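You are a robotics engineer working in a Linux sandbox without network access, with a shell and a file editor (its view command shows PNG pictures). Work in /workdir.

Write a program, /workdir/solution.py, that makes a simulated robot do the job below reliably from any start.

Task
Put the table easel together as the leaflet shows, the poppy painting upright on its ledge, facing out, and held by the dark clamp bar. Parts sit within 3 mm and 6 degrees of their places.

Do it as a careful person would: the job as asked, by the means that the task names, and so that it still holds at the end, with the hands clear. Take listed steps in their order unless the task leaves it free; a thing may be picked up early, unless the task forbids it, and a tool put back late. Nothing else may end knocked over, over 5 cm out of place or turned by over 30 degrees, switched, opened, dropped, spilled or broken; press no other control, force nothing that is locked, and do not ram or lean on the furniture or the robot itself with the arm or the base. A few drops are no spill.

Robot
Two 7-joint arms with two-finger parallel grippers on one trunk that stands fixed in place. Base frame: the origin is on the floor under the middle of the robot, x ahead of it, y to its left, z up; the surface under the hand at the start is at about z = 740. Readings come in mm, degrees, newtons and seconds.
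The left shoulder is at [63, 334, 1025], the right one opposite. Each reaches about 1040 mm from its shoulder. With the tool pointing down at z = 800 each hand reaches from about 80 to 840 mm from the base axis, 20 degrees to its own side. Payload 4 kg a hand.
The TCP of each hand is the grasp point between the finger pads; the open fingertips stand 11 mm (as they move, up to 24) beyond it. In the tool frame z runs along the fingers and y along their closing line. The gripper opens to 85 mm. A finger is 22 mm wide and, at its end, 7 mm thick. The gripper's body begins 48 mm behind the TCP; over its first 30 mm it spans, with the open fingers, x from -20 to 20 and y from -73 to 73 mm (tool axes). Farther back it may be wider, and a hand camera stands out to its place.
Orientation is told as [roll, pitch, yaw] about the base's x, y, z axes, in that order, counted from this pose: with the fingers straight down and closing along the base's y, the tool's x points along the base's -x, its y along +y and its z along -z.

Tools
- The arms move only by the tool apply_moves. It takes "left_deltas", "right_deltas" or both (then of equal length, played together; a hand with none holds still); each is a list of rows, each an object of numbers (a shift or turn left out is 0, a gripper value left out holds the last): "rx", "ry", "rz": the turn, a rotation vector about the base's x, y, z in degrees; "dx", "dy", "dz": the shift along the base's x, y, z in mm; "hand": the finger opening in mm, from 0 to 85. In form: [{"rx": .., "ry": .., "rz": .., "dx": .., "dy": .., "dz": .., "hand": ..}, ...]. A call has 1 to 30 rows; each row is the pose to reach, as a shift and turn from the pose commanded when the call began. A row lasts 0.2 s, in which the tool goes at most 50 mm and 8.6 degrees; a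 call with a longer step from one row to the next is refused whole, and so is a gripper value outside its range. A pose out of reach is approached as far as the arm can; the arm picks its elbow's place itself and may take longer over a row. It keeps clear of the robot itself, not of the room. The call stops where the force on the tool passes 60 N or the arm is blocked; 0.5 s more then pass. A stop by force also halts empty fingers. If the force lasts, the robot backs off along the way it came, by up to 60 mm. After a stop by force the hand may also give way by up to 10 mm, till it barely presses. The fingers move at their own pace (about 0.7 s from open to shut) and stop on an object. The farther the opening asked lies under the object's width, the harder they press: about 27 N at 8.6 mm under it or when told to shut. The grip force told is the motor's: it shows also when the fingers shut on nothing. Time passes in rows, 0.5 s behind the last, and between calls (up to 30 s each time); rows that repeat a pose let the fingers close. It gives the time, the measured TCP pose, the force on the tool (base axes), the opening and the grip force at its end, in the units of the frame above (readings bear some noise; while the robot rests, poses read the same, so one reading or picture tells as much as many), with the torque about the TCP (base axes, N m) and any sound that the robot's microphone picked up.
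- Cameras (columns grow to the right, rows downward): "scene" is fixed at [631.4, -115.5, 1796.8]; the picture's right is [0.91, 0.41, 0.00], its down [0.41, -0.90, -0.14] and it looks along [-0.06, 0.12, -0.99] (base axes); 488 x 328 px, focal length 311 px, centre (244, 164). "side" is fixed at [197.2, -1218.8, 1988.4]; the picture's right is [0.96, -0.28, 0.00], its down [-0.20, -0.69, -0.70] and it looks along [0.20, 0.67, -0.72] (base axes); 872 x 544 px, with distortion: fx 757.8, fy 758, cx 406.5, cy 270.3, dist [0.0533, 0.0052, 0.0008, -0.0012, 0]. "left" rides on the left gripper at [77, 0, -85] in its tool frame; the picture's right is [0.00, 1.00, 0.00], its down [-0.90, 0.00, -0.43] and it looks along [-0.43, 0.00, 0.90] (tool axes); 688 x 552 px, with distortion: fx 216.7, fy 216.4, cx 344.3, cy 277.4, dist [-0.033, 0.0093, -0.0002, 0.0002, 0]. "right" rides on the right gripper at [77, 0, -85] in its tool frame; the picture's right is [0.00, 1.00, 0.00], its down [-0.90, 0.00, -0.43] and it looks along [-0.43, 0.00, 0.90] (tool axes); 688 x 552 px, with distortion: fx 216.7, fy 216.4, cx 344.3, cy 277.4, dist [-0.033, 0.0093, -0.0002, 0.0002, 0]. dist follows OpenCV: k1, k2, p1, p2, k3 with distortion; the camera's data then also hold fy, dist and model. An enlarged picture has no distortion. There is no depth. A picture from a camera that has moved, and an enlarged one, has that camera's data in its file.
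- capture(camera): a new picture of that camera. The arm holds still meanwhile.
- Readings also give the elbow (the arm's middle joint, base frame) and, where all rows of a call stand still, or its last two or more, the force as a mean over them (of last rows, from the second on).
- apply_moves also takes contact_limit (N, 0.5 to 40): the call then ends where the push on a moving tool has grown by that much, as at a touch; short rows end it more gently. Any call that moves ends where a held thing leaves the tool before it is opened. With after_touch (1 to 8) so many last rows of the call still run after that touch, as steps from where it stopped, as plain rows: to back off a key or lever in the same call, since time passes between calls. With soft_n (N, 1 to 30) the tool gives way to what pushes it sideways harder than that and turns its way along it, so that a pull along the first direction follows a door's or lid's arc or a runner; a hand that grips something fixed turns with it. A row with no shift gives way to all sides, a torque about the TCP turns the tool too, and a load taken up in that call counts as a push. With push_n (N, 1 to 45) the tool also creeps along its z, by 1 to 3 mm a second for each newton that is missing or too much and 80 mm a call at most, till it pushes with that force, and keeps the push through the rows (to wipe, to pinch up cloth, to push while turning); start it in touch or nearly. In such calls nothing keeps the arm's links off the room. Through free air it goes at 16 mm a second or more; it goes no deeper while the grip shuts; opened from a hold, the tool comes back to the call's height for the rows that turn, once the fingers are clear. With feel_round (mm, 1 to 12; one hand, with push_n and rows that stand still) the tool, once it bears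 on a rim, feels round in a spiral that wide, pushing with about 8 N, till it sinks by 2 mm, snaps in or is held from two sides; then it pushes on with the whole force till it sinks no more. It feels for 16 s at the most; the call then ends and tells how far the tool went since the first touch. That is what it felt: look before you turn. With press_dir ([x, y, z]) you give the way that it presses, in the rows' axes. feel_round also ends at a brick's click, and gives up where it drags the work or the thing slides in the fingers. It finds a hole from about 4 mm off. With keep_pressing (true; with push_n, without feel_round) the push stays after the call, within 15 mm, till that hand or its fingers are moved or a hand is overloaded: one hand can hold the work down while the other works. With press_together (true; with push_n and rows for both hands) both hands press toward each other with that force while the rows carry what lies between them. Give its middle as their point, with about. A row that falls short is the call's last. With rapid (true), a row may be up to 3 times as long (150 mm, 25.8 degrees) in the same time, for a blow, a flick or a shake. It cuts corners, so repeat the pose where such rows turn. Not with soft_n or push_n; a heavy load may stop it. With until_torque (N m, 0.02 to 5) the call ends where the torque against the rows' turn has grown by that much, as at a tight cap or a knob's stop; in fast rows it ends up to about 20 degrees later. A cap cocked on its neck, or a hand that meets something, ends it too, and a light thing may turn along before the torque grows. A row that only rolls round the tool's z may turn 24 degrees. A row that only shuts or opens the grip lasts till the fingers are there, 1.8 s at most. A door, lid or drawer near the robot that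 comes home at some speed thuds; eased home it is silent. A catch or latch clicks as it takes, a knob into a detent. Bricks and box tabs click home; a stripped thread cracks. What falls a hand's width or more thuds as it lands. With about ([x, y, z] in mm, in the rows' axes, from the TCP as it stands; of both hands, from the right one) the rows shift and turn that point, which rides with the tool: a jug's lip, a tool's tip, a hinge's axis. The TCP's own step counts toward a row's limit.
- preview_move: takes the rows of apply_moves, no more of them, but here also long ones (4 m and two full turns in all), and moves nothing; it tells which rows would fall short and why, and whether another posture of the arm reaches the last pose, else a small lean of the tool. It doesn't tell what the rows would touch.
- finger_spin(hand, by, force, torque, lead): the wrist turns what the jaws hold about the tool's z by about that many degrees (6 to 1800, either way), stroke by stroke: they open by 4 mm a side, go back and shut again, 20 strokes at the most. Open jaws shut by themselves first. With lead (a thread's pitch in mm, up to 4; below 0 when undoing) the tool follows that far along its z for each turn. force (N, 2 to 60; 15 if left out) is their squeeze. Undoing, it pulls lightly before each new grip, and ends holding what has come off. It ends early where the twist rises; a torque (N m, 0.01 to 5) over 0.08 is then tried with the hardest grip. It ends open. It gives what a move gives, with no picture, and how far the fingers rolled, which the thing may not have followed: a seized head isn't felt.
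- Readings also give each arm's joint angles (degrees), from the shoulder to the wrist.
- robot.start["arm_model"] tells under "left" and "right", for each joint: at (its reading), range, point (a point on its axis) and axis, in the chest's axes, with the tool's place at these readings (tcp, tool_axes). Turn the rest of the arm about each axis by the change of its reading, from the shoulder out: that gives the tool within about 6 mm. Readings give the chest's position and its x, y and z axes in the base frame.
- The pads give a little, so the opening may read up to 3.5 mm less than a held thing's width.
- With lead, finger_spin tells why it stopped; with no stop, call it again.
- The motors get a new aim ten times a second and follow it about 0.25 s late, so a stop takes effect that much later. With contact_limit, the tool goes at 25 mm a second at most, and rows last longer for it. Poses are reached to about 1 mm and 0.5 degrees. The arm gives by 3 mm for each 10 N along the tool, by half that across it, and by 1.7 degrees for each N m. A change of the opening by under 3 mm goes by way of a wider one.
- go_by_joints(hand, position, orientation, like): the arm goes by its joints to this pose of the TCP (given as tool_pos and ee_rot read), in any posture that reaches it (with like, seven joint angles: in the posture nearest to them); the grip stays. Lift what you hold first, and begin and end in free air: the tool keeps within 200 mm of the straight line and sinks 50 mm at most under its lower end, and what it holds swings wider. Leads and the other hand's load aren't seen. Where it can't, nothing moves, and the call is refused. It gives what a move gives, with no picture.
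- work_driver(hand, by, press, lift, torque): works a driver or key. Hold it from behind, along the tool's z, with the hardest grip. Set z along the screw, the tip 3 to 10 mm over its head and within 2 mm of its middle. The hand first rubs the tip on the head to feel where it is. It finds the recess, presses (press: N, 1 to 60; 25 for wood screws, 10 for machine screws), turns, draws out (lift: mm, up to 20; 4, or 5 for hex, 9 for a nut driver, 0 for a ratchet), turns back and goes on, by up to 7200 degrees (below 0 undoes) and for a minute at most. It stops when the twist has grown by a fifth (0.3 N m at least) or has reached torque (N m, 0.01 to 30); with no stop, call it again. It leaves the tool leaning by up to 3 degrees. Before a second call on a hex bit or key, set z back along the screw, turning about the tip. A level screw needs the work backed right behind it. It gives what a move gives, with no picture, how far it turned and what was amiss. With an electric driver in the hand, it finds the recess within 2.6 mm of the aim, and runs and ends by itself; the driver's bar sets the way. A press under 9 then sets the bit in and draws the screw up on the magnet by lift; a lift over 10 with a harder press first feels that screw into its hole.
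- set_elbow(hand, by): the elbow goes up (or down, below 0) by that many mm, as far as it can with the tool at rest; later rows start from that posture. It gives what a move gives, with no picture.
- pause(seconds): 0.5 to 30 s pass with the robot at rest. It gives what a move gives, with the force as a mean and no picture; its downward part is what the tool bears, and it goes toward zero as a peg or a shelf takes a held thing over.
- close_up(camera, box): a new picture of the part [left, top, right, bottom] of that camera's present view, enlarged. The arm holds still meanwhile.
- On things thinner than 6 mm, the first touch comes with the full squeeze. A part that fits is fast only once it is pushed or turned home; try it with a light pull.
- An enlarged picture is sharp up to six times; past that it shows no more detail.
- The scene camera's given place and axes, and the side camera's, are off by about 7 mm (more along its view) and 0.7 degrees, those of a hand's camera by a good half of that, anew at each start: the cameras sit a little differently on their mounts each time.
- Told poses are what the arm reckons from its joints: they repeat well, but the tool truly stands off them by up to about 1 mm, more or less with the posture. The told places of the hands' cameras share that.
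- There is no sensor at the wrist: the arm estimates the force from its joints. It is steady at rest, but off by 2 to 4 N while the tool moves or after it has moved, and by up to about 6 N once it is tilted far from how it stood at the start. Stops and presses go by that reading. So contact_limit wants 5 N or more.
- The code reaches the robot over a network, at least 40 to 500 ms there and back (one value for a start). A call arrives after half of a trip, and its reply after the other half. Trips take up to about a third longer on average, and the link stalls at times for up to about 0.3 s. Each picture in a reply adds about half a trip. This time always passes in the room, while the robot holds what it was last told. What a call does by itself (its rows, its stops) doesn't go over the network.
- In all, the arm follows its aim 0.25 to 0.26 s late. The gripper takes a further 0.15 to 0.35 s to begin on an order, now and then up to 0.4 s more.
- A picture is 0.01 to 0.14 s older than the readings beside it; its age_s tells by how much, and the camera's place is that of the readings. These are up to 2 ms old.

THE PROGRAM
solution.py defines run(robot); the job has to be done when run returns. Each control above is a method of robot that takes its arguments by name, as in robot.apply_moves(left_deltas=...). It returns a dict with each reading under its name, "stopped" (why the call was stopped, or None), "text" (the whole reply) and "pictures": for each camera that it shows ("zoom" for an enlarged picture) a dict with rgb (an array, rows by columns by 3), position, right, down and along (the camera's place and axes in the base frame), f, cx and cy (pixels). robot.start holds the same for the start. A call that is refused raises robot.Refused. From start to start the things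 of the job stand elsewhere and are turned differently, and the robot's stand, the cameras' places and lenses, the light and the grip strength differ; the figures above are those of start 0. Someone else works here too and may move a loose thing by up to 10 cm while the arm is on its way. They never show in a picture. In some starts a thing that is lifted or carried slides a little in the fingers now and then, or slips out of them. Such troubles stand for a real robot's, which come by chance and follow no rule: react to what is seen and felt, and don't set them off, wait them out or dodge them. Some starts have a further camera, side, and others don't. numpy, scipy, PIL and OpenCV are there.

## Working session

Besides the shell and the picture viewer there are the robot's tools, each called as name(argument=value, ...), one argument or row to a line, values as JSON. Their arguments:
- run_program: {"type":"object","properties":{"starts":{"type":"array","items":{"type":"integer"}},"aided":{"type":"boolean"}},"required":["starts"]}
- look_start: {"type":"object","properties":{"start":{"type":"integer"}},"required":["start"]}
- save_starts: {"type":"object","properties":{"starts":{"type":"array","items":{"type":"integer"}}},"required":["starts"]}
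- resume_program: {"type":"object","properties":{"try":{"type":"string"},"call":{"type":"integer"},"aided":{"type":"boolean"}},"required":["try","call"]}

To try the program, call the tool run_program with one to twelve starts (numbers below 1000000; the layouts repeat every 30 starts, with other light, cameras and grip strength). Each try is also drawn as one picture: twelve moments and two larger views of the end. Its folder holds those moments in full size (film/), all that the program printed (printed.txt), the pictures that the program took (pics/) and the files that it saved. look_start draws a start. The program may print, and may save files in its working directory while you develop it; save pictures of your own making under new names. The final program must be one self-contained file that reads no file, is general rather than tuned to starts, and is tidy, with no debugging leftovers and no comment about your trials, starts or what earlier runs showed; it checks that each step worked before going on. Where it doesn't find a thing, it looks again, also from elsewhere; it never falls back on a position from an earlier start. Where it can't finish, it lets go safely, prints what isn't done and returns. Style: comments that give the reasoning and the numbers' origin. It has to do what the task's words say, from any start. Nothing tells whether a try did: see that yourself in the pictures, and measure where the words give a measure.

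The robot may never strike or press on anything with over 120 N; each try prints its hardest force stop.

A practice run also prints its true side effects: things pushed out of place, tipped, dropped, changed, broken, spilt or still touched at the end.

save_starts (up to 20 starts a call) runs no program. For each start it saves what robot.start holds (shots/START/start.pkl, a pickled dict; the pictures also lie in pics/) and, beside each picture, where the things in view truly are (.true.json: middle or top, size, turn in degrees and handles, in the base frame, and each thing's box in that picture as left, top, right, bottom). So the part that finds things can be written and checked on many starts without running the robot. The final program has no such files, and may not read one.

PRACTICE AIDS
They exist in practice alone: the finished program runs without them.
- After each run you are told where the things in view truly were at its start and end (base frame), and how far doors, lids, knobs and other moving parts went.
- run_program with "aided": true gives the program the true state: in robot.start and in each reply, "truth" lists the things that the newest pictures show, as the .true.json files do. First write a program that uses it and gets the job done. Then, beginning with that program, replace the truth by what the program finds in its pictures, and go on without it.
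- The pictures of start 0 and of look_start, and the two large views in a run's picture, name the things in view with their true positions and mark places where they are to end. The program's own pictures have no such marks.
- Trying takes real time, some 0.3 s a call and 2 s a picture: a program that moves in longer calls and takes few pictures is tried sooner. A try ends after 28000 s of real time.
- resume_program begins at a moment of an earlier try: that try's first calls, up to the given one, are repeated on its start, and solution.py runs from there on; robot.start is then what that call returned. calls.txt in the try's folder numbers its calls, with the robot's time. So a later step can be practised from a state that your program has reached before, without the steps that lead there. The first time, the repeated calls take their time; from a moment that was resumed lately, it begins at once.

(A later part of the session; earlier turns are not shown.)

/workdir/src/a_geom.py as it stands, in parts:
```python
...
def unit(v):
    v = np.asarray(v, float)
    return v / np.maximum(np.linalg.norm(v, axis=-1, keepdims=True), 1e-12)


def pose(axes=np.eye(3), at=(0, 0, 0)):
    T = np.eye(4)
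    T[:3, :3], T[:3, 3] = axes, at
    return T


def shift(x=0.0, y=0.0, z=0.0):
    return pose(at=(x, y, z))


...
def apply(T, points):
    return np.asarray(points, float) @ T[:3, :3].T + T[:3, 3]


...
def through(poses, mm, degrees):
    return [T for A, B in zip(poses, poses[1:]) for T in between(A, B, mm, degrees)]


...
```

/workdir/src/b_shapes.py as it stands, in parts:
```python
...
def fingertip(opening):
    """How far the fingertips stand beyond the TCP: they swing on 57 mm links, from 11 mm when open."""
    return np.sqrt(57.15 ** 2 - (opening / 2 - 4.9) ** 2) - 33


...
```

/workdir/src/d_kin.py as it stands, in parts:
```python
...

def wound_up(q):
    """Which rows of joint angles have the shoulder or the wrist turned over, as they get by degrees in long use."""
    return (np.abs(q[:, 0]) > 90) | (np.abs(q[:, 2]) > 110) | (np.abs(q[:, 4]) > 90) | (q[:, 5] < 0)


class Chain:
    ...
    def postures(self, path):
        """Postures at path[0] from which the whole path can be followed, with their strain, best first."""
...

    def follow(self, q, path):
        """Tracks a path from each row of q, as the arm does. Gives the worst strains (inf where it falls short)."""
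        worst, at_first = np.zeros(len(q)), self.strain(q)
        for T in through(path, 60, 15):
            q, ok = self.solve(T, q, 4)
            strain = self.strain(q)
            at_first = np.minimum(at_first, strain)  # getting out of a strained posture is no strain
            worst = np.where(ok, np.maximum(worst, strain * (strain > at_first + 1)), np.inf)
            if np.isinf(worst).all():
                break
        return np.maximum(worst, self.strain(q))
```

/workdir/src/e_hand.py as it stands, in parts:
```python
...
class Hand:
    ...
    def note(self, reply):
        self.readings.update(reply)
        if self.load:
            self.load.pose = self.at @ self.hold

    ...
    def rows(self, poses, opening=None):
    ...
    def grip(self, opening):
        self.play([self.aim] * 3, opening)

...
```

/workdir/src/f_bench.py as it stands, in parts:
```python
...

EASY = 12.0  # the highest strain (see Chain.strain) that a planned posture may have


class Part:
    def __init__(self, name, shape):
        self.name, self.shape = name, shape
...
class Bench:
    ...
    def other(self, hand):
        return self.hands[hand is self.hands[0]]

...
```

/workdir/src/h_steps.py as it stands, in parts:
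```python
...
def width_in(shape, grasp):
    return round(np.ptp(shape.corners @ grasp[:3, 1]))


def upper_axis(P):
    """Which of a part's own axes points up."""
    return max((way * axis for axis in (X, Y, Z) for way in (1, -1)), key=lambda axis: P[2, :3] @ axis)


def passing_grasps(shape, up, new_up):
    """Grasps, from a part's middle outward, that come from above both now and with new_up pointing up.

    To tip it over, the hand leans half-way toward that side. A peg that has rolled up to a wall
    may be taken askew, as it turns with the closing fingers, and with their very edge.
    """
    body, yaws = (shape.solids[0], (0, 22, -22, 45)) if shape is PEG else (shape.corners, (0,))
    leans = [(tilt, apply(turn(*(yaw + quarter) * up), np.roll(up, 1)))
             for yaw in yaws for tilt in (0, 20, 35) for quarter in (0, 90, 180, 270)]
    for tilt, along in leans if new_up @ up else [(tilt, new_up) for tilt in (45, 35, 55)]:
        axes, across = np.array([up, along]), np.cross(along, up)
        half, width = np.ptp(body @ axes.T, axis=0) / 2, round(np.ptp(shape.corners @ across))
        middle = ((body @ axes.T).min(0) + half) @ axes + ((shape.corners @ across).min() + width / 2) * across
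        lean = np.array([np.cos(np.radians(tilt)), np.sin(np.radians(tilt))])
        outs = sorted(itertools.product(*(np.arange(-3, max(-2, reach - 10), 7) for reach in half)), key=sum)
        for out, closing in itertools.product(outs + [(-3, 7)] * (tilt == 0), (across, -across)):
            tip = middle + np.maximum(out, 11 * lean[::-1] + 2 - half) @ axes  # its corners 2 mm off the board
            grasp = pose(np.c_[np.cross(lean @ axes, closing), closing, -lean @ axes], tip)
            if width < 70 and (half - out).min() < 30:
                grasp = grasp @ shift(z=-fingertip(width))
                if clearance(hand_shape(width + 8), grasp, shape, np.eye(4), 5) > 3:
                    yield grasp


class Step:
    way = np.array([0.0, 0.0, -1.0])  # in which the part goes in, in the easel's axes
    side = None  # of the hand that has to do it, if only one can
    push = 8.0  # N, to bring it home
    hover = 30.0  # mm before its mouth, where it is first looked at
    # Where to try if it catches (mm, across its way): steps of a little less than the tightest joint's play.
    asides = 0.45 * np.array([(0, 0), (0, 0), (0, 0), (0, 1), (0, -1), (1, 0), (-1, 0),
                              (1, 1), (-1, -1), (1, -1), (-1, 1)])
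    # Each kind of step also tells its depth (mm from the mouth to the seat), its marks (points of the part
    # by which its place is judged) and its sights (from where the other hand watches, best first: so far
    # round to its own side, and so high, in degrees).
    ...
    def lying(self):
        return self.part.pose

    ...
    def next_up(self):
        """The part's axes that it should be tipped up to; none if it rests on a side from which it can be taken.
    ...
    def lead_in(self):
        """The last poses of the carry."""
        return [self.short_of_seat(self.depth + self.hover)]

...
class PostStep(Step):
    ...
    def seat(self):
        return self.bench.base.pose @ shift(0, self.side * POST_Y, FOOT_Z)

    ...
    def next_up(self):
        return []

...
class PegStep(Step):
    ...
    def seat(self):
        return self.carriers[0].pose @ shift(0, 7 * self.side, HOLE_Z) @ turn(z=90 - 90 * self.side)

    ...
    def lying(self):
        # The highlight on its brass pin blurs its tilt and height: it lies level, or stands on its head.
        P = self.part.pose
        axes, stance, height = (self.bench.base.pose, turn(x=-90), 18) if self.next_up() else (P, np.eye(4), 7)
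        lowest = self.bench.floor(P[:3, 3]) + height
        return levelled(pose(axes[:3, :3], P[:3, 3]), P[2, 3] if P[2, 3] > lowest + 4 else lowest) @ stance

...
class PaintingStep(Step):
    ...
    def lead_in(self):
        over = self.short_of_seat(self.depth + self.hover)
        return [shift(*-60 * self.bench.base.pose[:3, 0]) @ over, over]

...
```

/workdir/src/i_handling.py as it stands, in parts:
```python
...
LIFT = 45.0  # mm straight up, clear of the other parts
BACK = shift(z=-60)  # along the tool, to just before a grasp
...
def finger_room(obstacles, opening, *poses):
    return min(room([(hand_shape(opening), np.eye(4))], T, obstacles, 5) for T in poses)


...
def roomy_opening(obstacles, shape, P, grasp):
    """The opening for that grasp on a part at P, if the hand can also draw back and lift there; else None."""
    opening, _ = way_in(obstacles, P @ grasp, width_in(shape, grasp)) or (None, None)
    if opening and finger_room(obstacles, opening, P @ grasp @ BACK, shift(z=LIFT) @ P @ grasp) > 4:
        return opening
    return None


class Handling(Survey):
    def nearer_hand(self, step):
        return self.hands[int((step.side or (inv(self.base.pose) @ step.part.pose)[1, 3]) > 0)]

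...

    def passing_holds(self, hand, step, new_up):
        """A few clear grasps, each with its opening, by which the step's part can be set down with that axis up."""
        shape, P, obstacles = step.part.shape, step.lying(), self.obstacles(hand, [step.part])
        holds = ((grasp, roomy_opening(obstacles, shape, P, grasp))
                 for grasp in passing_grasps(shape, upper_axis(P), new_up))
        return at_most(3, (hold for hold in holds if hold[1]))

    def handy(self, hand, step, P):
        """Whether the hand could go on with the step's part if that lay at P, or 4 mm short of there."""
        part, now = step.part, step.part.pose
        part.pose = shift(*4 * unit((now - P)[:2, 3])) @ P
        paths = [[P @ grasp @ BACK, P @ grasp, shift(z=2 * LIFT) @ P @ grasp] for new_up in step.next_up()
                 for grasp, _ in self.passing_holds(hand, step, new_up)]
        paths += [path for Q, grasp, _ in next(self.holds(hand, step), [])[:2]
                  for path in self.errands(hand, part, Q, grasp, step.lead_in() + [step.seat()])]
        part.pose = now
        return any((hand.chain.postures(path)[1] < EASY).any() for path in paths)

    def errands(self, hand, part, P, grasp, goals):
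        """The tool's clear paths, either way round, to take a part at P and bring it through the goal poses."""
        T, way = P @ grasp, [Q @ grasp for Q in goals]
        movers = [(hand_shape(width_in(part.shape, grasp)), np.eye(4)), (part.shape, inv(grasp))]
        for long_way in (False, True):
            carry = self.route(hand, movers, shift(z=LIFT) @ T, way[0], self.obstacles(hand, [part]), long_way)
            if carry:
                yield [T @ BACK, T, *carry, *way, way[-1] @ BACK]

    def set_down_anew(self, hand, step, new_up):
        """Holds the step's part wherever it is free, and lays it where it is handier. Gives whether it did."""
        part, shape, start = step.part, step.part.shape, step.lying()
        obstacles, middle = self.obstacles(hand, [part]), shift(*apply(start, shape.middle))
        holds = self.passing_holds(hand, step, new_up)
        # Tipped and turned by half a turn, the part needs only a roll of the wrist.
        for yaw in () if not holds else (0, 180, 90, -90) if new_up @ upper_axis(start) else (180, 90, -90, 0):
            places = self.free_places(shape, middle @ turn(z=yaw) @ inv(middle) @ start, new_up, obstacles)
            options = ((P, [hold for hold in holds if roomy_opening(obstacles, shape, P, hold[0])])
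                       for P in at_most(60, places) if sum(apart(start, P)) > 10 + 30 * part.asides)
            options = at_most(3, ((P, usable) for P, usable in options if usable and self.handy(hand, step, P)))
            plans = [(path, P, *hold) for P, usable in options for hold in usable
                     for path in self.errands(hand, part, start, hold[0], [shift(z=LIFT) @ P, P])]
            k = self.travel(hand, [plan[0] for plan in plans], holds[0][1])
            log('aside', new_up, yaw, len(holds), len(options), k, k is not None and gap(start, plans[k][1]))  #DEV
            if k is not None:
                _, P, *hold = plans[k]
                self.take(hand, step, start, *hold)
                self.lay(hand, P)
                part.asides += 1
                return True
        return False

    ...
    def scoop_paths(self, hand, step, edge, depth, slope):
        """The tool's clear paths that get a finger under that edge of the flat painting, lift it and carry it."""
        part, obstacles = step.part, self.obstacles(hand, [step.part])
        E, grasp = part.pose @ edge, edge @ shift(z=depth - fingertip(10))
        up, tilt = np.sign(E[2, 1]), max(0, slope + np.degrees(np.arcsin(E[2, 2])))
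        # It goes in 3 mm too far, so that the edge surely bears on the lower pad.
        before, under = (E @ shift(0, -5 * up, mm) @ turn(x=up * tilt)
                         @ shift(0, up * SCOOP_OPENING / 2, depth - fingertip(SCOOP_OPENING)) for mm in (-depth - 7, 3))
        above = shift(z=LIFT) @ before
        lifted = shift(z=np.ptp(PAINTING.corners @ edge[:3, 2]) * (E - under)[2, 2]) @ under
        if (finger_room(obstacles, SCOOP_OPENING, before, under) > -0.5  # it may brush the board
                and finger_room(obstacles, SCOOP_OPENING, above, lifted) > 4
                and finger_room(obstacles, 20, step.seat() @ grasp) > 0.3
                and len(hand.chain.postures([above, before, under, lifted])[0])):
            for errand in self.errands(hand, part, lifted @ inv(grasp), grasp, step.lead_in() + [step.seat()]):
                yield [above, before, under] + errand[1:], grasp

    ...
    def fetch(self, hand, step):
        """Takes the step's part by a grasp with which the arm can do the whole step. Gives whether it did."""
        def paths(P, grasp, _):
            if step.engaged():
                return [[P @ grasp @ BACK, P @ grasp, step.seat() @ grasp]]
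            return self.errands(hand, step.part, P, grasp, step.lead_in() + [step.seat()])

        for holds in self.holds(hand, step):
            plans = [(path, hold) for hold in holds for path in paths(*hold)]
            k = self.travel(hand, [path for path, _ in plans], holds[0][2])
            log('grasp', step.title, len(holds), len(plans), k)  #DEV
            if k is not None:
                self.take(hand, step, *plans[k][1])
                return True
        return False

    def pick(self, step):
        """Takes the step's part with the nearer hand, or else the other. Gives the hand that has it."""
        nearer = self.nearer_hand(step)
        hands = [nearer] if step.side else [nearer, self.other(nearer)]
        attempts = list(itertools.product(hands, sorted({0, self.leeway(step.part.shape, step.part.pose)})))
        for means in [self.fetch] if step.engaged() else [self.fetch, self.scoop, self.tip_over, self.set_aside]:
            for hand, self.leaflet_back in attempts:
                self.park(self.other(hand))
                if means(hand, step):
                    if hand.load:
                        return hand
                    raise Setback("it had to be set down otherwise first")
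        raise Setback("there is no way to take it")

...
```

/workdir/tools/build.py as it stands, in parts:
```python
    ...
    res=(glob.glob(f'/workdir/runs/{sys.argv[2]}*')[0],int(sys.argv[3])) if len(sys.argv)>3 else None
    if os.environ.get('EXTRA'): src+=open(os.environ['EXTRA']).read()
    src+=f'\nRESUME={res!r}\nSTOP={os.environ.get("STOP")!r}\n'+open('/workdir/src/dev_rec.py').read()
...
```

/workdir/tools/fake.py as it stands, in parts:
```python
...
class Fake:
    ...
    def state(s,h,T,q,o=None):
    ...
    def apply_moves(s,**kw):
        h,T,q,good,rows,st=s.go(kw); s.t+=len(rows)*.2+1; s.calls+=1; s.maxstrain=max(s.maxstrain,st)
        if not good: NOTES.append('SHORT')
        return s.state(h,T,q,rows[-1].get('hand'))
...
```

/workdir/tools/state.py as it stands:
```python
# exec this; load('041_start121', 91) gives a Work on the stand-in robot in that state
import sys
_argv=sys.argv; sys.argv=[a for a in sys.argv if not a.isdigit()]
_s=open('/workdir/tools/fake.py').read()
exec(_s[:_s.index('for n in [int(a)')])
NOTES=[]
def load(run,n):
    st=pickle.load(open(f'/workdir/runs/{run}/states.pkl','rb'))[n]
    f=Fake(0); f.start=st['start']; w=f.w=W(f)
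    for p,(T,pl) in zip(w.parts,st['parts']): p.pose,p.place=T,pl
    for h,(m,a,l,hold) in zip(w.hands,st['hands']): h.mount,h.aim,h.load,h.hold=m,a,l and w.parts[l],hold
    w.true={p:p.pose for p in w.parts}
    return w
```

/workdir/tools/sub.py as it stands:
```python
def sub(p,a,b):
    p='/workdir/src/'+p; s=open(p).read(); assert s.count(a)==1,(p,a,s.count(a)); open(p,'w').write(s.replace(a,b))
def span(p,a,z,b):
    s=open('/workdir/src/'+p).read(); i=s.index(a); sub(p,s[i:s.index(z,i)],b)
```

```bash
cd /workdir && cat > /tmp/t4.py <<'EOF'
exec(open('/workdir/tools/sub.py').read())
sub('h_steps.py', '''    """Grasps, from a part's middle outward, that come from above both now and with new_up pointing up.
''', '''    """Rows of like grasps, from a part's middle outward, that come from above both now and with new_up pointing up.
''')
span('h_steps.py', '        for out, closing in itertools.product(outs', '\n\nclass Step', '''        # The fingertips' corners stay 2 mm off the board.
        tips = [middle + np.maximum(out, 11 * lean[::-1] + 2 - half) @ axes
                for out in outs + [(-3, 7)] * (tilt == 0) if width < 70 and (half - out).min() < 30]
        for closing in (across, -across):
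            tool = np.c_[np.cross(lean @ axes, closing), closing, -lean @ axes]
            yield [pose(tool, tip) @ shift(z=-fingertip(width)) for tip in tips]
''')
span('i_handling.py', '    def passing_holds(', '    def errands(', '''    def passing_holds(self, hand, step, new_up):
        """Clear grasps within reach, each with its opening, by which the part can be set down with that axis up."""
        shape, P, obstacles = step.part.shape, step.lying(), self.obstacles(hand, [step.part])
        for row in passing_grasps(shape, upper_axis(P), new_up):
            holds = ((grasp, roomy_opening(obstacles, shape, P, grasp)) for grasp in row
                     if finger_room([(shape, P)], width_in(shape, grasp) + 8, P @ grasp) > 3)
            for grasp, opening in at_most(1, (hold for hold in holds if hold[1])):
                if hand.chain.manages([P @ grasp @ BACK, P @ grasp, shift(z=2 * LIFT) @ P @ grasp]):
                    yield grasp, opening

    def handy(self, hand, step, P):
        """Whether the hand, or the step's own, could go on with the part if that lay at P or 4 mm short of there."""
        part, now = step.part, step.part.pose
        hand = self.nearer_hand(step) if step.side else hand
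        part.pose = shift(*4 * unit((now - P)[:2, 3])) @ P
        handy = (any(any(self.passing_holds(hand, step, new_up)) for new_up in step.next_up())
                 or any(hand.chain.manages(path) for Q, grasp, _ in next(self.holds(hand, step), [])[:2]
                        for path in self.errands(hand, part, Q, grasp, step.lead_in() + [step.seat()])))
        part.pose = now
        return handy

''')
sub('i_handling.py', "        holds = self.passing_holds(hand, step, new_up)\n", "        holds = at_most(4, self.passing_holds(hand, step, new_up))\n")
sub('i_handling.py', "                and len(hand.chain.postures([above, before, under, lifted])[0])):", "                and hand.chain.manages([above, before, under, lifted], 2 * EASY)):")
sub('i_handling.py', "        for holds in self.holds(hand, step):\n            plans", "        for holds in self.holds(hand, step) if step.side in (None, hand.side) else ():\n            plans")
sub('i_handling.py', '''        nearer = self.nearer_hand(step)
        hands = [nearer] if step.side else [nearer, self.other(nearer)]
''', '''        hands = [self.nearer_hand(step), self.other(self.nearer_hand(step))]
''')
sub('f_bench.py', "EASY = 12.0  # the highest strain (see Chain.strain) that a planned posture may have\n\n", "")
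sub('d_kin.py', "\n\ndef wound_up", "\nEASY = 12.0  # the highest strain (see Chain.strain) that a planned posture may have\n\n\ndef wound_up")
sub('d_kin.py', "    def follow(self", '''    def manages(self, path, limit=EASY):
        return (self.postures(path)[1] < limit).any()

    def follow(self''')
EOF
python3 /tmp/t4.py; cat > /tmp/q3.py <<'EOF'
exec(open('/workdir/tools/state.py').read())
w=load(_argv[1],int(_argv[2])); step=[s for s in w.steps if not s.part.fitted][0]
log=print
for tr in range(4):
    t0=time.time()
    try: print(w.pick(step).name,'ok',time.time()-t0); break
    except Setback as e:
        print(e,time.time()-t0)
        if step.part.pose is None: step.part.pose=w.true[step.part]
        if 'no way' in str(e): break
EOF
cp /tmp/q3.py tools/pickfrom.py; OMP_NUM_THREADS=1 python3 tools/pickfrom.py 041_start121 91
cat > tools/grem.py <<'EOF'

GREM = GREM_NAMES
_rng, _dropped = None, set()
_move = Hand.move
def _grem_move(hand, path, opening=None, pace=1.0):
    global _rng
    if _rng is None: _rng = np.random.default_rng(int(np.asarray(hand.lens['rgb']).sum()))
    if hand.load and hand.load.name in GREM and pace == 0.6 and id(hand.load) not in _dropped:
        _dropped.add(id(hand.load))
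        if _rng.random() < GREM[hand.load.name]:
            dense = through([hand.aim] + path, 5, 1.5)
            f = 0.8 * _rng.random() ** 2
            _move(hand, dense[:1 + int(f * len(dense))], None, pace)
            print('The gremlin drops', hand.load.name, round(f, 2), apply(hand.load.pose, hand.load.shape.middle).round())
            hand.note(hand.robot.apply_moves(**hand.rows([hand.aim] * 2, hand.opening + 6)))
            hand.grip(0)
    _move(hand, path, opening, pace)
Hand.move = _grem_move
EOF
sed -i "s|src+=open(os.environ\['EXTRA'\]).read()|src+=open(os.environ['EXTRA']).read().replace('GREM_NAMES',os.environ.get('GREM','{}'))|" tools/build.py; cat tools/build.py
```

```text
aside [-0. -1. -0.] 0 3 3 0 [ 14.33 -23.07   3.44   1.67  27.62  -0.  ]
it had to be set down otherwise first 8.78111457824707
grasp right post 5 10 0
right ok 2.408435583114624
import sys,glob,re,os
# [STOP=title] build.py [final | dev [run call]]
src=''.join(open(f).read() for f in sorted(glob.glob('/workdir/src/[a-z]_*.py')))
if len(sys.argv)>1 and sys.argv[1]=='final':
    src=''.join(l for l in src.splitlines(True) if '#DEV' not in l).rstrip()+'\n'
else:
    res=(glob.glob(f'/workdir/runs/{sys.argv[2]}*')[0],int(sys.argv[3])) if len(sys.argv)>3 else None
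    if os.environ.get('EXTRA'): src+=open(os.environ['EXTRA']).read().replace('GREM_NAMES',os.environ.get('GREM','{}'))
    src+=f'\nRESUME={res!r}\nSTOP={os.environ.get("STOP")!r}\n'+open('/workdir/src/dev_rec.py').read()
if __name__=='__main__':
    compile(src,'solution.py','exec'); open('/workdir/solution.py','w').write(src)
```

```bash
cd /workdir && GREM="{'post':.8,'peg':.6,'ledge':1,'painting':1,'clamp bar':1,'top rail':1}" EXTRA=tools/grem.py python3 tools/build.py dev
```

```text
(no output)
```

run_program(
  starts=[12,13,14,15,16,17,18,19,20,21,22,23],
  aided=true,
)

```text
start 12: the program ran to its end; ended at 957 s after 449 calls; force stops 0; side effects: easel block on the floor; picture: runs/042_start12/film.png
truly, at the start (base frame, mm): easel post middle [470.0, 319.0, 763.0], turned 87.0 degrees; easel peg middle [465.0, 116.0, 755.0], turned -164.0 degrees; easel post middle [470.0, -189.0, 763.0], turned 92.0 degrees; easel peg middle [465.0, 14.0, 755.0], turned -164.0 degrees; easel ledge middle [542.0, 320.0, 770.0], turned -90.0 degrees; poppy painting middle [615.0, -175.0, 808.0], turned -90.0 degrees; dark clamp bar middle [685.0, 355.0, 763.0], turned 95.0 degrees; easel top rail middle [537.0, -273.0, 761.0], turned 86.0 degrees; easel base middle [575.0, 65.0, 767.0], turned -90.0 degrees; table easel drawing board middle [570.0, 65.0, 751.0], turned -90.0 degrees
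truly, at the end (base frame, mm): easel post middle [576.0, 128.0, 881.0], turned 90.0 degrees; easel peg middle [577.0, 135.0, 814.0], turned 97.0 degrees; easel post middle [576.0, 7.0, 881.0], turned 90.0 degrees; easel peg middle [576.0, 0.0, 813.0], turned 12.0 degrees; easel ledge middle [561.0, 67.0, 834.0], turned -90.0 degrees; poppy painting middle [262.0, -44.0, 41.0], turned -2.0 degrees; dark clamp bar middle [685.0, 355.0, 763.0], turned 95.0 degrees; easel top rail middle [537.0, -273.0, 761.0], turned 86.0 degrees
 right post: it slipped out of the fingers.
The gremlin drops peg 0.15 [465. 116. 893.]
The left peg: it slipped out of the fingers.
The gremlin drops peg 0.2 [465.  16. 917.]
The right peg: it slipped out of the fingers.
The gremlin drops ledge 0.18 [541. 321. 909.]
The ledge: it slipped out of the fingers.
The gremlin drops painting 0.77 [ 458.   48. 1081.]
The painting: it slipped out of the fingers.
Not done: painting, clamp bar, top rail (the painting isn't to be found).
cpu 1142 real 2867

start 13: the program ran to its end; ended at 1108 s after 533 calls; force stops 0; side effects: easel clamp was dropped, not set down; easel ledge was dropped, not set down; easel block was dropped, not set down; picture: runs/042_start13/film.png
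truly, at the start (base frame, mm): easel post middle [420.0, 219.0, 763.0], turned 86.0 degrees; easel peg middle [415.0, 16.0, 755.0], turned -164.0 degrees; easel post middle [420.0, -289.0, 763.0], turned 94.0 degrees; easel peg middle [415.0, -86.0, 755.0], turned -164.0 degrees; easel ledge middle [492.0, 220.0, 770.0], turned -90.0 degrees; poppy painting middle [565.0, -275.0, 808.0], turned -90.0 degrees; dark clamp bar middle [677.0, 240.0, 759.0], turned -2.0 degrees; easel top rail middle [480.0, -285.0, 763.0], turned -90.0 degrees; easel base middle [525.0, -35.0, 767.0], turned -90.0 degrees; table easel drawing board middle [520.0, -35.0, 751.0], turned -90.0 degrees; table easel leaflet middle [832.0, -106.0, 873.0], turned -84.0 degrees
truly, at the end (base frame, mm): easel post middle [523.0, 25.0, 881.0], turned -90.0 degrees; easel peg middle [525.0, 34.0, 813.0], turned 167.0 degrees; easel post middle [523.0, -95.0, 881.0], turned 90.0 degrees; easel peg middle [524.0, -104.0, 813.0], turned 15.0 degrees; easel ledge middle [508.0, -35.0, 833.0], turned -90.0 degrees; poppy painting middle [498.0, -35.0, 893.0], turned -90.0 degrees; dark clamp bar middle [516.0, -36.0, 960.0], turned -90.0 degrees; easel top rail middle [522.0, -36.0, 999.0], turned -91.0 degrees
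5. 887.]
The left peg: it slipped out of the fingers.
The gremlin drops ledge 0.47 [ 495.  223. 1059.]
The ledge: it slipped out of the fingers.
The gremlin drops painting 0.19 [ 566. -275.  981.]
The painting: it slipped out of the fingers.
The gremlin drops clamp bar 0.31 [ 660.  221. 1077.]
The clamp bar: it slipped out of the fingers.
The gremlin drops top rail 0.42 [ 489. -235. 1051.]
The top rail: it slipped out of the fingers.
The easel is together and has been checked.
cpu 215 real 1759

start 14: the program ran to its end; ended at 1088 s after 567 calls; force stops 0; side effects: none; picture: runs/042_start14/film.png
truly, at the start (base frame, mm): easel post middle [420.0, 219.0, 763.0], turned 86.0 degrees; easel peg middle [415.0, 16.0, 755.0], turned -164.0 degrees; easel post middle [420.0, -289.0, 763.0], turned 94.0 degrees; easel peg middle [415.0, -86.0, 755.0], turned -164.0 degrees; easel ledge middle [519.0, 248.0, 770.0], turned 89.0 degrees; poppy painting middle [565.0, -275.0, 808.0], turned -90.0 degrees; dark clamp bar middle [613.0, 274.0, 763.0], turned 81.0 degrees; easel top rail middle [488.0, -348.0, 763.0], turned -102.0 degrees; easel base middle [525.0, -35.0, 767.0], turned -90.0 degrees; table easel drawing board middle [520.0, -35.0, 751.0], turned -90.0 degrees; table easel leaflet middle [835.0, -69.0, 873.0], turned -84.0 degrees
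truly, at the end (base frame, mm): easel post middle [522.0, 23.0, 881.0], turned 90.0 degrees; easel peg middle [524.0, 32.0, 813.0], turned 11.0 degrees; easel post middle [522.0, -97.0, 881.0], turned 90.0 degrees; easel peg middle [523.0, -106.0, 813.0], turned 14.0 degrees; easel ledge middle [507.0, -37.0, 833.0], turned -90.0 degrees; poppy painting middle [497.0, -37.0, 893.0], turned -90.0 degrees; dark clamp bar middle [515.0, -37.0, 960.0], turned -90.0 degrees; easel top rail middle [521.0, -37.0, 999.0], turned 90.0 degrees
dge: it had to be set down otherwise first.
The gremlin drops painting 0.0 [ 565. -275.  859.]
The painting: it slipped out of the fingers.
The gremlin drops clamp bar 0.05 [612. 274. 858.]
The clamp bar: it slipped out of the fingers.
The gremlin drops top rail 0.4 [ 493. -298. 1053.]
The top rail: it slipped out of the fingers.
The top rail: it had to be set down otherwise first.
The top rail: it had to be set down otherwise first.
The easel is together and has been checked.
cpu 246 real 1885

start 15: the program ran to its end; ended at 1081 s after 570 calls; force stops 0; side effects: none; picture: runs/042_start15/film.png
truly, at the start (base frame, mm): easel post middle [320.0, 219.0, 763.0], turned 95.0 degrees; easel peg middle [315.0, 16.0, 755.0], turned -164.0 degrees; easel post middle [320.0, -289.0, 763.0], turned 86.0 degrees; easel peg middle [315.0, -86.0, 755.0], turned -164.0 degrees; easel ledge middle [378.0, 262.0, 770.0], turned -93.0 degrees; poppy painting middle [465.0, -275.0, 808.0], turned -90.0 degrees; dark clamp bar middle [472.0, 239.0, 763.0], turned 89.0 degrees; easel top rail middle [380.0, -285.0, 763.0], turned -90.0 degrees; easel base middle [425.0, -35.0, 767.0], turned -90.0 degrees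; table easel drawing board middle [420.0, -35.0, 751.0], turned -90.0 degrees; table easel leaflet middle [688.0, -150.0, 873.0], turned -89.0 degrees
truly, at the end (base frame, mm): easel post middle [423.0, 26.0, 881.0], turned 90.0 degrees; easel peg middle [424.0, 35.0, 813.0], turned 166.0 degrees; easel post middle [423.0, -94.0, 881.0], turned 90.0 degrees; easel peg middle [424.0, -102.0, 813.0], turned 4.0 degrees; easel ledge middle [408.0, -33.0, 833.0], turned -90.0 degrees; poppy painting middle [398.0, -32.0, 893.0], turned -90.0 degrees; dark clamp bar middle [416.0, -34.0, 960.0], turned -90.0 degrees; easel top rail middle [422.0, -33.0, 999.0], turned -90.0 degrees; table easel leaflet middle [688.0, -150.0, 873.0], turned -89.0 degrees
. 262. 820.]
The ledge: it slipped out of the fingers.
The ledge: it slipped out of the fingers.
The painting: it no longer lies where it was seen.
The gremlin drops painting 0.21 [ 465. -277.  995.]
The painting: it slipped out of the fingers.
The gremlin drops clamp bar 0.03 [471. 240. 839.]
The clamp bar: it slipped out of the fingers.
The gremlin drops top rail 0.23 [ 380. -286.  931.]
The top rail: it slipped out of the fingers.
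The easel is together and has been checked.
cpu 252 real 1889

start 16: the program ran to its end; ended at 1143 s after 490 calls; force stops 0; side effects: none; picture: runs/042_start16/film.png
truly, at the start (base frame, mm): easel post middle [320.0, 319.0, 763.0], turned 81.0 degrees; easel peg middle [315.0, 116.0, 755.0], turned -164.0 degrees; easel post middle [320.0, -189.0, 763.0], turned 98.0 degrees; easel peg middle [315.0, 14.0, 755.0], turned -164.0 degrees; easel ledge middle [392.0, 320.0, 770.0], turned -90.0 degrees; poppy painting middle [465.0, -175.0, 808.0], turned -90.0 degrees; dark clamp bar middle [560.0, 355.0, 760.0], turned 166.0 degrees; easel top rail middle [512.0, -183.0, 755.0], turned -98.0 degrees; easel base middle [425.0, 65.0, 767.0], turned -90.0 degrees; table easel drawing board middle [420.0, 65.0, 751.0], turned -90.0 degrees; table easel leaflet middle [743.0, 73.0, 873.0], turned -89.0 degrees
truly, at the end (base frame, mm): easel post middle [424.0, 124.0, 881.0], turned 90.0 degrees; easel peg middle [425.0, 133.0, 813.0], turned 168.0 degrees; easel post middle [424.0, 4.0, 881.0], turned 90.0 degrees; easel peg middle [425.0, -4.0, 813.0], turned -11.0 degrees; easel ledge middle [409.0, 65.0, 834.0], turned -90.0 degrees; poppy painting middle [383.0, -286.0, 758.0], turned -71.0 degrees; dark clamp bar middle [560.0, 355.0, 759.0], turned 166.0 degrees; easel top rail middle [512.0, -183.0, 755.0], turned -97.0 degrees
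 fingers.
The gremlin drops peg 0.1 [315.  15. 859.]
The right peg: it slipped out of the fingers.
The right peg: it had to be set down otherwise first.
The gremlin drops ledge 0.2 [392. 322. 920.]
The ledge: it slipped out of the fingers.
The gremlin drops painting 0.32 [ 464. -176. 1071.]
The painting: it slipped out of the fingers.
The painting: it didn't go in.
The painting: it slipped out of the fingers.
The painting: there is no way to take it.
The end: no way to take it
cpu 370 real 2124

start 17: the program ran to its end; ended at 575 s after 202 calls; force stops 0; side effects: none; picture: runs/042_start17/film.png
truly, at the start (base frame, mm): easel post middle [470.0, 269.0, 763.0], turned 86.0 degrees; easel peg middle [465.0, 66.0, 755.0], turned -164.0 degrees; easel post middle [470.0, -239.0, 763.0], turned 93.0 degrees; easel peg middle [465.0, -36.0, 755.0], turned -164.0 degrees; easel ledge middle [542.0, 270.0, 770.0], turned -90.0 degrees; poppy painting middle [615.0, -225.0, 808.0], turned -90.0 degrees; dark clamp bar middle [698.0, 306.0, 759.0], turned -158.0 degrees; easel top rail middle [533.0, -282.0, 762.0], turned 105.0 degrees; easel base middle [575.0, 15.0, 767.0], turned -90.0 degrees; table easel drawing board middle [570.0, 15.0, 751.0], turned -90.0 degrees; table easel leaflet middle [865.0, -60.0, 873.0], turned -82.0 degrees
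truly, at the end (base frame, mm): easel post middle [426.0, 218.0, 762.0], turned -180.0 degrees; easel peg middle [465.0, 66.0, 755.0], turned -164.0 degrees; easel post middle [470.0, -239.0, 763.0], turned 96.0 degrees; easel peg middle [465.0, -36.0, 755.0], turned -164.0 degrees; easel ledge middle [542.0, 270.0, 770.0], turned -90.0 degrees; poppy painting middle [615.0, -225.0, 808.0], turned -90.0 degrees; dark clamp bar middle [698.0, 306.0, 759.0], turned -158.0 degrees; easel top rail middle [533.0, -282.0, 762.0], turned 105.0 degrees
no longer lies where it was seen.
The left post: it no longer lies where it was seen.
The left post: it no longer lies where it was seen.
The left post: it no longer lies where it was seen.
The left post: it no longer lies where it was seen.
The left post: it no longer lies where it was seen.
The left post: it no longer lies where it was seen.
Not done: left post, right post, left peg, right peg, ledge, painting, clamp bar, top rail (10 tries at the left post came to nothing).
cpu 210 real 1022

start 18: the program ran to its end; ended at 1002 s after 528 calls; force stops 0; side effects: easel ledge was dropped, not set down; easel block was dropped, not set down; easel clamp was dropped, not set down; picture: runs/042_start18/film.png
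truly, at the start (base frame, mm): easel post middle [370.0, 319.0, 763.0], turned 88.0 degrees; easel peg middle [365.0, 116.0, 755.0], turned -164.0 degrees; easel post middle [370.0, -189.0, 763.0], turned 92.0 degrees; easel peg middle [365.0, 14.0, 755.0], turned -164.0 degrees; easel ledge middle [442.0, 320.0, 770.0], turned -90.0 degrees; poppy painting middle [515.0, -175.0, 808.0], turned -90.0 degrees; dark clamp bar middle [563.0, 371.0, 763.0], turned 67.0 degrees; easel top rail middle [478.0, -157.0, 755.0], turned 93.0 degrees; easel base middle [475.0, 65.0, 767.0], turned -90.0 degrees; table easel drawing board middle [470.0, 65.0, 751.0], turned -90.0 degrees
truly, at the end (base frame, mm): easel post middle [473.0, 124.0, 881.0], turned 90.0 degrees; easel peg middle [474.0, 133.0, 813.0], turned 167.0 degrees; easel post middle [474.0, 4.0, 881.0], turned 90.0 degrees; easel peg middle [475.0, -5.0, 813.0], turned 14.0 degrees; easel ledge middle [459.0, 64.0, 834.0], turned -90.0 degrees; poppy painting middle [448.0, 64.0, 893.0], turned -90.0 degrees; dark clamp bar middle [466.0, 63.0, 960.0], turned -90.0 degrees; easel top rail middle [472.0, 63.0, 999.0], turned 91.0 degrees
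 the fingers.
The gremlin drops ledge 0.19 [442. 319. 914.]
The ledge: it slipped out of the fingers.
The gremlin drops painting 0.39 [ 503. -157. 1099.]
The painting: it slipped out of the fingers.
The gremlin drops clamp bar 0.08 [563. 369. 873.]
The clamp bar: it slipped out of the fingers.
The clamp bar: it slipped out of the fingers.
The gremlin drops top rail 0.02 [ 477. -157.  822.]
The top rail: it slipped out of the fingers.
The easel is together and has been checked.
cpu 810 real 2641

start 19: the program ran to its end; ended at 1193 s after 586 calls; force stops 0; side effects: easel block was dropped, not set down; easel clamp was dropped, not set down; easel ledge was dropped, not set down; picture: runs/042_start19/film.png
truly, at the start (base frame, mm): easel post middle [470.0, 219.0, 763.0], turned 86.0 degrees; easel peg middle [465.0, 16.0, 755.0], turned -164.0 degrees; easel post middle [470.0, -289.0, 763.0], turned 93.0 degrees; easel peg middle [465.0, -86.0, 755.0], turned -164.0 degrees; easel ledge middle [542.0, 220.0, 770.0], turned -90.0 degrees; poppy painting middle [615.0, -275.0, 808.0], turned -90.0 degrees; dark clamp bar middle [696.0, 172.0, 759.0], turned 94.0 degrees; easel top rail middle [550.0, -267.0, 763.0], turned -91.0 degrees; easel base middle [575.0, -35.0, 767.0], turned -90.0 degrees; table easel drawing board middle [570.0, -35.0, 751.0], turned -90.0 degrees
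truly, at the end (base frame, mm): easel post middle [575.0, 24.0, 881.0], turned 90.0 degrees; easel peg middle [576.0, 32.0, 813.0], turned 167.0 degrees; easel post middle [576.0, -97.0, 881.0], turned 90.0 degrees; easel peg middle [577.0, -105.0, 813.0], turned 15.0 degrees; easel ledge middle [561.0, -37.0, 833.0], turned -90.0 degrees; poppy painting middle [550.0, -37.0, 893.0], turned -90.0 degrees; dark clamp bar middle [568.0, -37.0, 960.0], turned -90.0 degrees; easel top rail middle [574.0, -36.0, 999.0], turned 90.0 degrees
ngers.
The gremlin drops ledge 0.62 [ 547.  145. 1062.]
The ledge: it slipped out of the fingers.
The gremlin drops painting 0.27 [ 600. -274. 1035.]
The painting: it slipped out of the fingers.
The gremlin drops clamp bar 0.11 [682. 178. 908.]
The clamp bar: it slipped out of the fingers.
The top rail: it no longer lies where it was seen.
The gremlin drops top rail 0.1 [ 532. -276.  881.]
The top rail: it slipped out of the fingers.
The easel is together and has been checked.
cpu 272 real 2012

start 20: the program ran to its end; ended at 1186 s after 578 calls; force stops 0; side effects: none; picture: runs/042_start20/film.png
truly, at the start (base frame, mm): easel post middle [470.0, 269.0, 763.0], turned 82.0 degrees; easel peg middle [465.0, 66.0, 755.0], turned -164.0 degrees; easel post middle [470.0, -239.0, 763.0], turned 97.0 degrees; easel peg middle [465.0, -36.0, 755.0], turned -164.0 degrees; easel ledge middle [542.0, 270.0, 770.0], turned -90.0 degrees; poppy painting middle [615.0, -225.0, 808.0], turned -90.0 degrees; dark clamp bar middle [691.0, 347.0, 759.0], turned 104.0 degrees; easel top rail middle [678.0, -211.0, 755.0], turned -68.0 degrees; easel base middle [575.0, 15.0, 767.0], turned -90.0 degrees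; table easel drawing board middle [570.0, 15.0, 751.0], turned -90.0 degrees
truly, at the end (base frame, mm): easel post middle [574.0, 74.0, 881.0], turned 90.0 degrees; easel peg middle [575.0, 83.0, 813.0], turned -14.0 degrees; easel post middle [574.0, -46.0, 881.0], turned 90.0 degrees; easel peg middle [575.0, -55.0, 813.0], turned 15.0 degrees; easel ledge middle [559.0, 14.0, 833.0], turned -90.0 degrees; poppy painting middle [549.0, 15.0, 893.0], turned -90.0 degrees; dark clamp bar middle [567.0, 14.0, 960.0], turned -90.0 degrees; easel top rail middle [573.0, 14.0, 999.0], turned -90.0 degrees
erwise first.
The gremlin drops ledge 0.05 [542. 271. 846.]
The ledge: it slipped out of the fingers.
The gremlin drops painting 0.09 [ 611. -225.  918.]
The painting: it slipped out of the fingers.
The gremlin drops clamp bar 0.01 [691. 347. 814.]
The clamp bar: it slipped out of the fingers.
The clamp bar: it slipped out of the fingers.
The gremlin drops top rail 0.25 [ 664. -213.  924.]
The top rail: it slipped out of the fingers.
The easel is together and has been checked.
cpu 288 real 2058

start 21: the program ran to its end; ended at 1165 s after 608 calls; force stops 0; side effects: easel clamp was dropped, not set down; easel ledge was dropped, not set down; easel block was dropped, not set down; picture: runs/042_start21/film.png
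truly, at the start (base frame, mm): easel post middle [370.0, 269.0, 763.0], turned 86.0 degrees; easel peg middle [365.0, 66.0, 755.0], turned -164.0 degrees; easel post middle [370.0, -239.0, 763.0], turned 94.0 degrees; easel peg middle [365.0, -36.0, 755.0], turned -164.0 degrees; easel ledge middle [442.0, 270.0, 770.0], turned -90.0 degrees; poppy painting middle [515.0, -225.0, 808.0], turned -90.0 degrees; dark clamp bar middle [597.0, 314.0, 759.0], turned 42.0 degrees; easel top rail middle [447.0, -205.0, 761.0], turned -80.0 degrees; easel base middle [475.0, 15.0, 767.0], turned -90.0 degrees; table easel drawing board middle [470.0, 15.0, 751.0], turned -90.0 degrees; table easel leaflet middle [789.0, -3.0, 873.0], turned -81.0 degrees
truly, at the end (base frame, mm): easel post middle [474.0, 74.0, 881.0], turned 90.0 degrees; easel peg middle [475.0, 84.0, 813.0], turned 164.0 degrees; easel post middle [474.0, -46.0, 881.0], turned 90.0 degrees; easel peg middle [475.0, -56.0, 813.0], turned -166.0 degrees; easel ledge middle [459.0, 15.0, 833.0], turned -90.0 degrees; poppy painting middle [448.0, 16.0, 893.0], turned -90.0 degrees; dark clamp bar middle [467.0, 15.0, 967.0], turned 90.0 degrees; easel top rail middle [473.0, 15.0, 999.0], turned -90.0 degrees
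.]
The ledge: it slipped out of the fingers.
The ledge: it had to be set down otherwise first.
The ledge: it had to be set down otherwise first.
The gremlin drops painting 0.32 [ 516. -225. 1075.]
The painting: it slipped out of the fingers.
The gremlin drops clamp bar 0.68 [ 496.  136. 1073.]
The clamp bar: it slipped out of the fingers.
The gremlin drops top rail 0.03 [ 448. -205.  822.]
The top rail: it slipped out of the fingers.
The easel is together and has been checked.
cpu 271 real 2005

start 22: the program ran to its end; ended at 1152 s after 588 calls; force stops 0; side effects: easel block was dropped, not set down; easel ledge was dropped, not set down; easel clamp was dropped, not set down; picture: runs/042_start22/film.png
truly, at the start (base frame, mm): easel post middle [370.0, 269.0, 763.0], turned 80.0 degrees; easel peg middle [365.0, 66.0, 755.0], turned -164.0 degrees; easel post middle [370.0, -239.0, 763.0], turned 99.0 degrees; easel peg middle [365.0, -36.0, 755.0], turned -164.0 degrees; easel ledge middle [489.0, 353.0, 769.0], turned -100.0 degrees; poppy painting middle [515.0, -225.0, 808.0], turned -90.0 degrees; dark clamp bar middle [601.0, 234.0, 759.0], turned 101.0 degrees; easel top rail middle [430.0, -235.0, 763.0], turned -90.0 degrees; easel base middle [475.0, 15.0, 767.0], turned -90.0 degrees; table easel drawing board middle [470.0, 15.0, 751.0], turned -90.0 degrees; table easel leaflet middle [770.0, -49.0, 873.0], turned -89.0 degrees
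truly, at the end (base frame, mm): easel post middle [474.0, 73.0, 881.0], turned -90.0 degrees; easel peg middle [475.0, 82.0, 813.0], turned 167.0 degrees; easel post middle [473.0, -47.0, 881.0], turned 90.0 degrees; easel peg middle [474.0, -55.0, 813.0], turned 13.0 degrees; easel ledge middle [459.0, 14.0, 834.0], turned -90.0 degrees; poppy painting middle [448.0, 16.0, 893.0], turned -90.0 degrees; dark clamp bar middle [467.0, 13.0, 967.0], turned 90.0 degrees; easel top rail middle [472.0, 13.0, 999.0], turned 89.0 degrees
 slipped out of the fingers.
The gremlin drops ledge 0.3 [489. 354. 991.]
The ledge: it slipped out of the fingers.
The gremlin drops painting 0.19 [ 516. -226.  986.]
The painting: it slipped out of the fingers.
The painting: it isn't home.
The gremlin drops clamp bar 0.44 [ 559.  188. 1076.]
The clamp bar: it slipped out of the fingers.
The gremlin drops top rail 0.49 [ 433. -226. 1052.]
The top rail: it slipped out of the fingers.
The easel is together and has been checked.
cpu 364 real 2222

start 23: the program ran to its end; ended at 1224 s after 527 calls; force stops 0; side effects: none; picture: runs/042_start23/film.png
truly, at the start (base frame, mm): easel post middle [420.0, 369.0, 763.0], turned 86.0 degrees; easel peg middle [415.0, 166.0, 755.0], turned -164.0 degrees; easel post middle [420.0, -139.0, 763.0], turned 94.0 degrees; easel peg middle [415.0, 64.0, 755.0], turned -164.0 degrees; easel ledge middle [492.0, 370.0, 770.0], turned -90.0 degrees; poppy painting middle [565.0, -125.0, 808.0], turned -90.0 degrees; dark clamp bar middle [638.0, 450.0, 763.0], turned 133.0 degrees; easel top rail middle [352.0, -151.0, 747.0], turned 87.0 degrees; easel base middle [525.0, 115.0, 767.0], turned -90.0 degrees; table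 easel drawing board middle [520.0, 115.0, 751.0], turned -90.0 degrees
truly, at the end (base frame, mm): easel post middle [524.0, 177.0, 881.0], turned 90.0 degrees; easel peg middle [525.0, 186.0, 813.0], turned -14.0 degrees; easel post middle [524.0, 57.0, 881.0], turned 90.0 degrees; easel peg middle [526.0, 48.0, 813.0], turned 14.0 degrees; easel ledge middle [509.0, 117.0, 833.0], turned -90.0 degrees; poppy painting middle [499.0, 118.0, 893.0], turned -90.0 degrees; dark clamp bar middle [517.0, 117.0, 960.0], turned -90.0 degrees; easel top rail middle [523.0, 117.0, 999.0], turned -90.0 degrees; easel base middle [526.0, 117.0, 767.0], turned -90.0 degrees
  64. 835.]
The right peg: it slipped out of the fingers.
The gremlin drops ledge 0.27 [492. 371. 953.]
The ledge: it slipped out of the fingers.
The gremlin drops painting 0.0 [ 564. -124.  859.]
The painting: it slipped out of the fingers.
The gremlin drops clamp bar 0.42 [ 605.  366. 1052.]
The clamp bar: it slipped out of the fingers.
The gremlin drops top rail 0.02 [ 352. -150.  808.]
The top rail: it slipped out of the fingers.
The easel is together and has been checked.
cpu 233 real 1905
```

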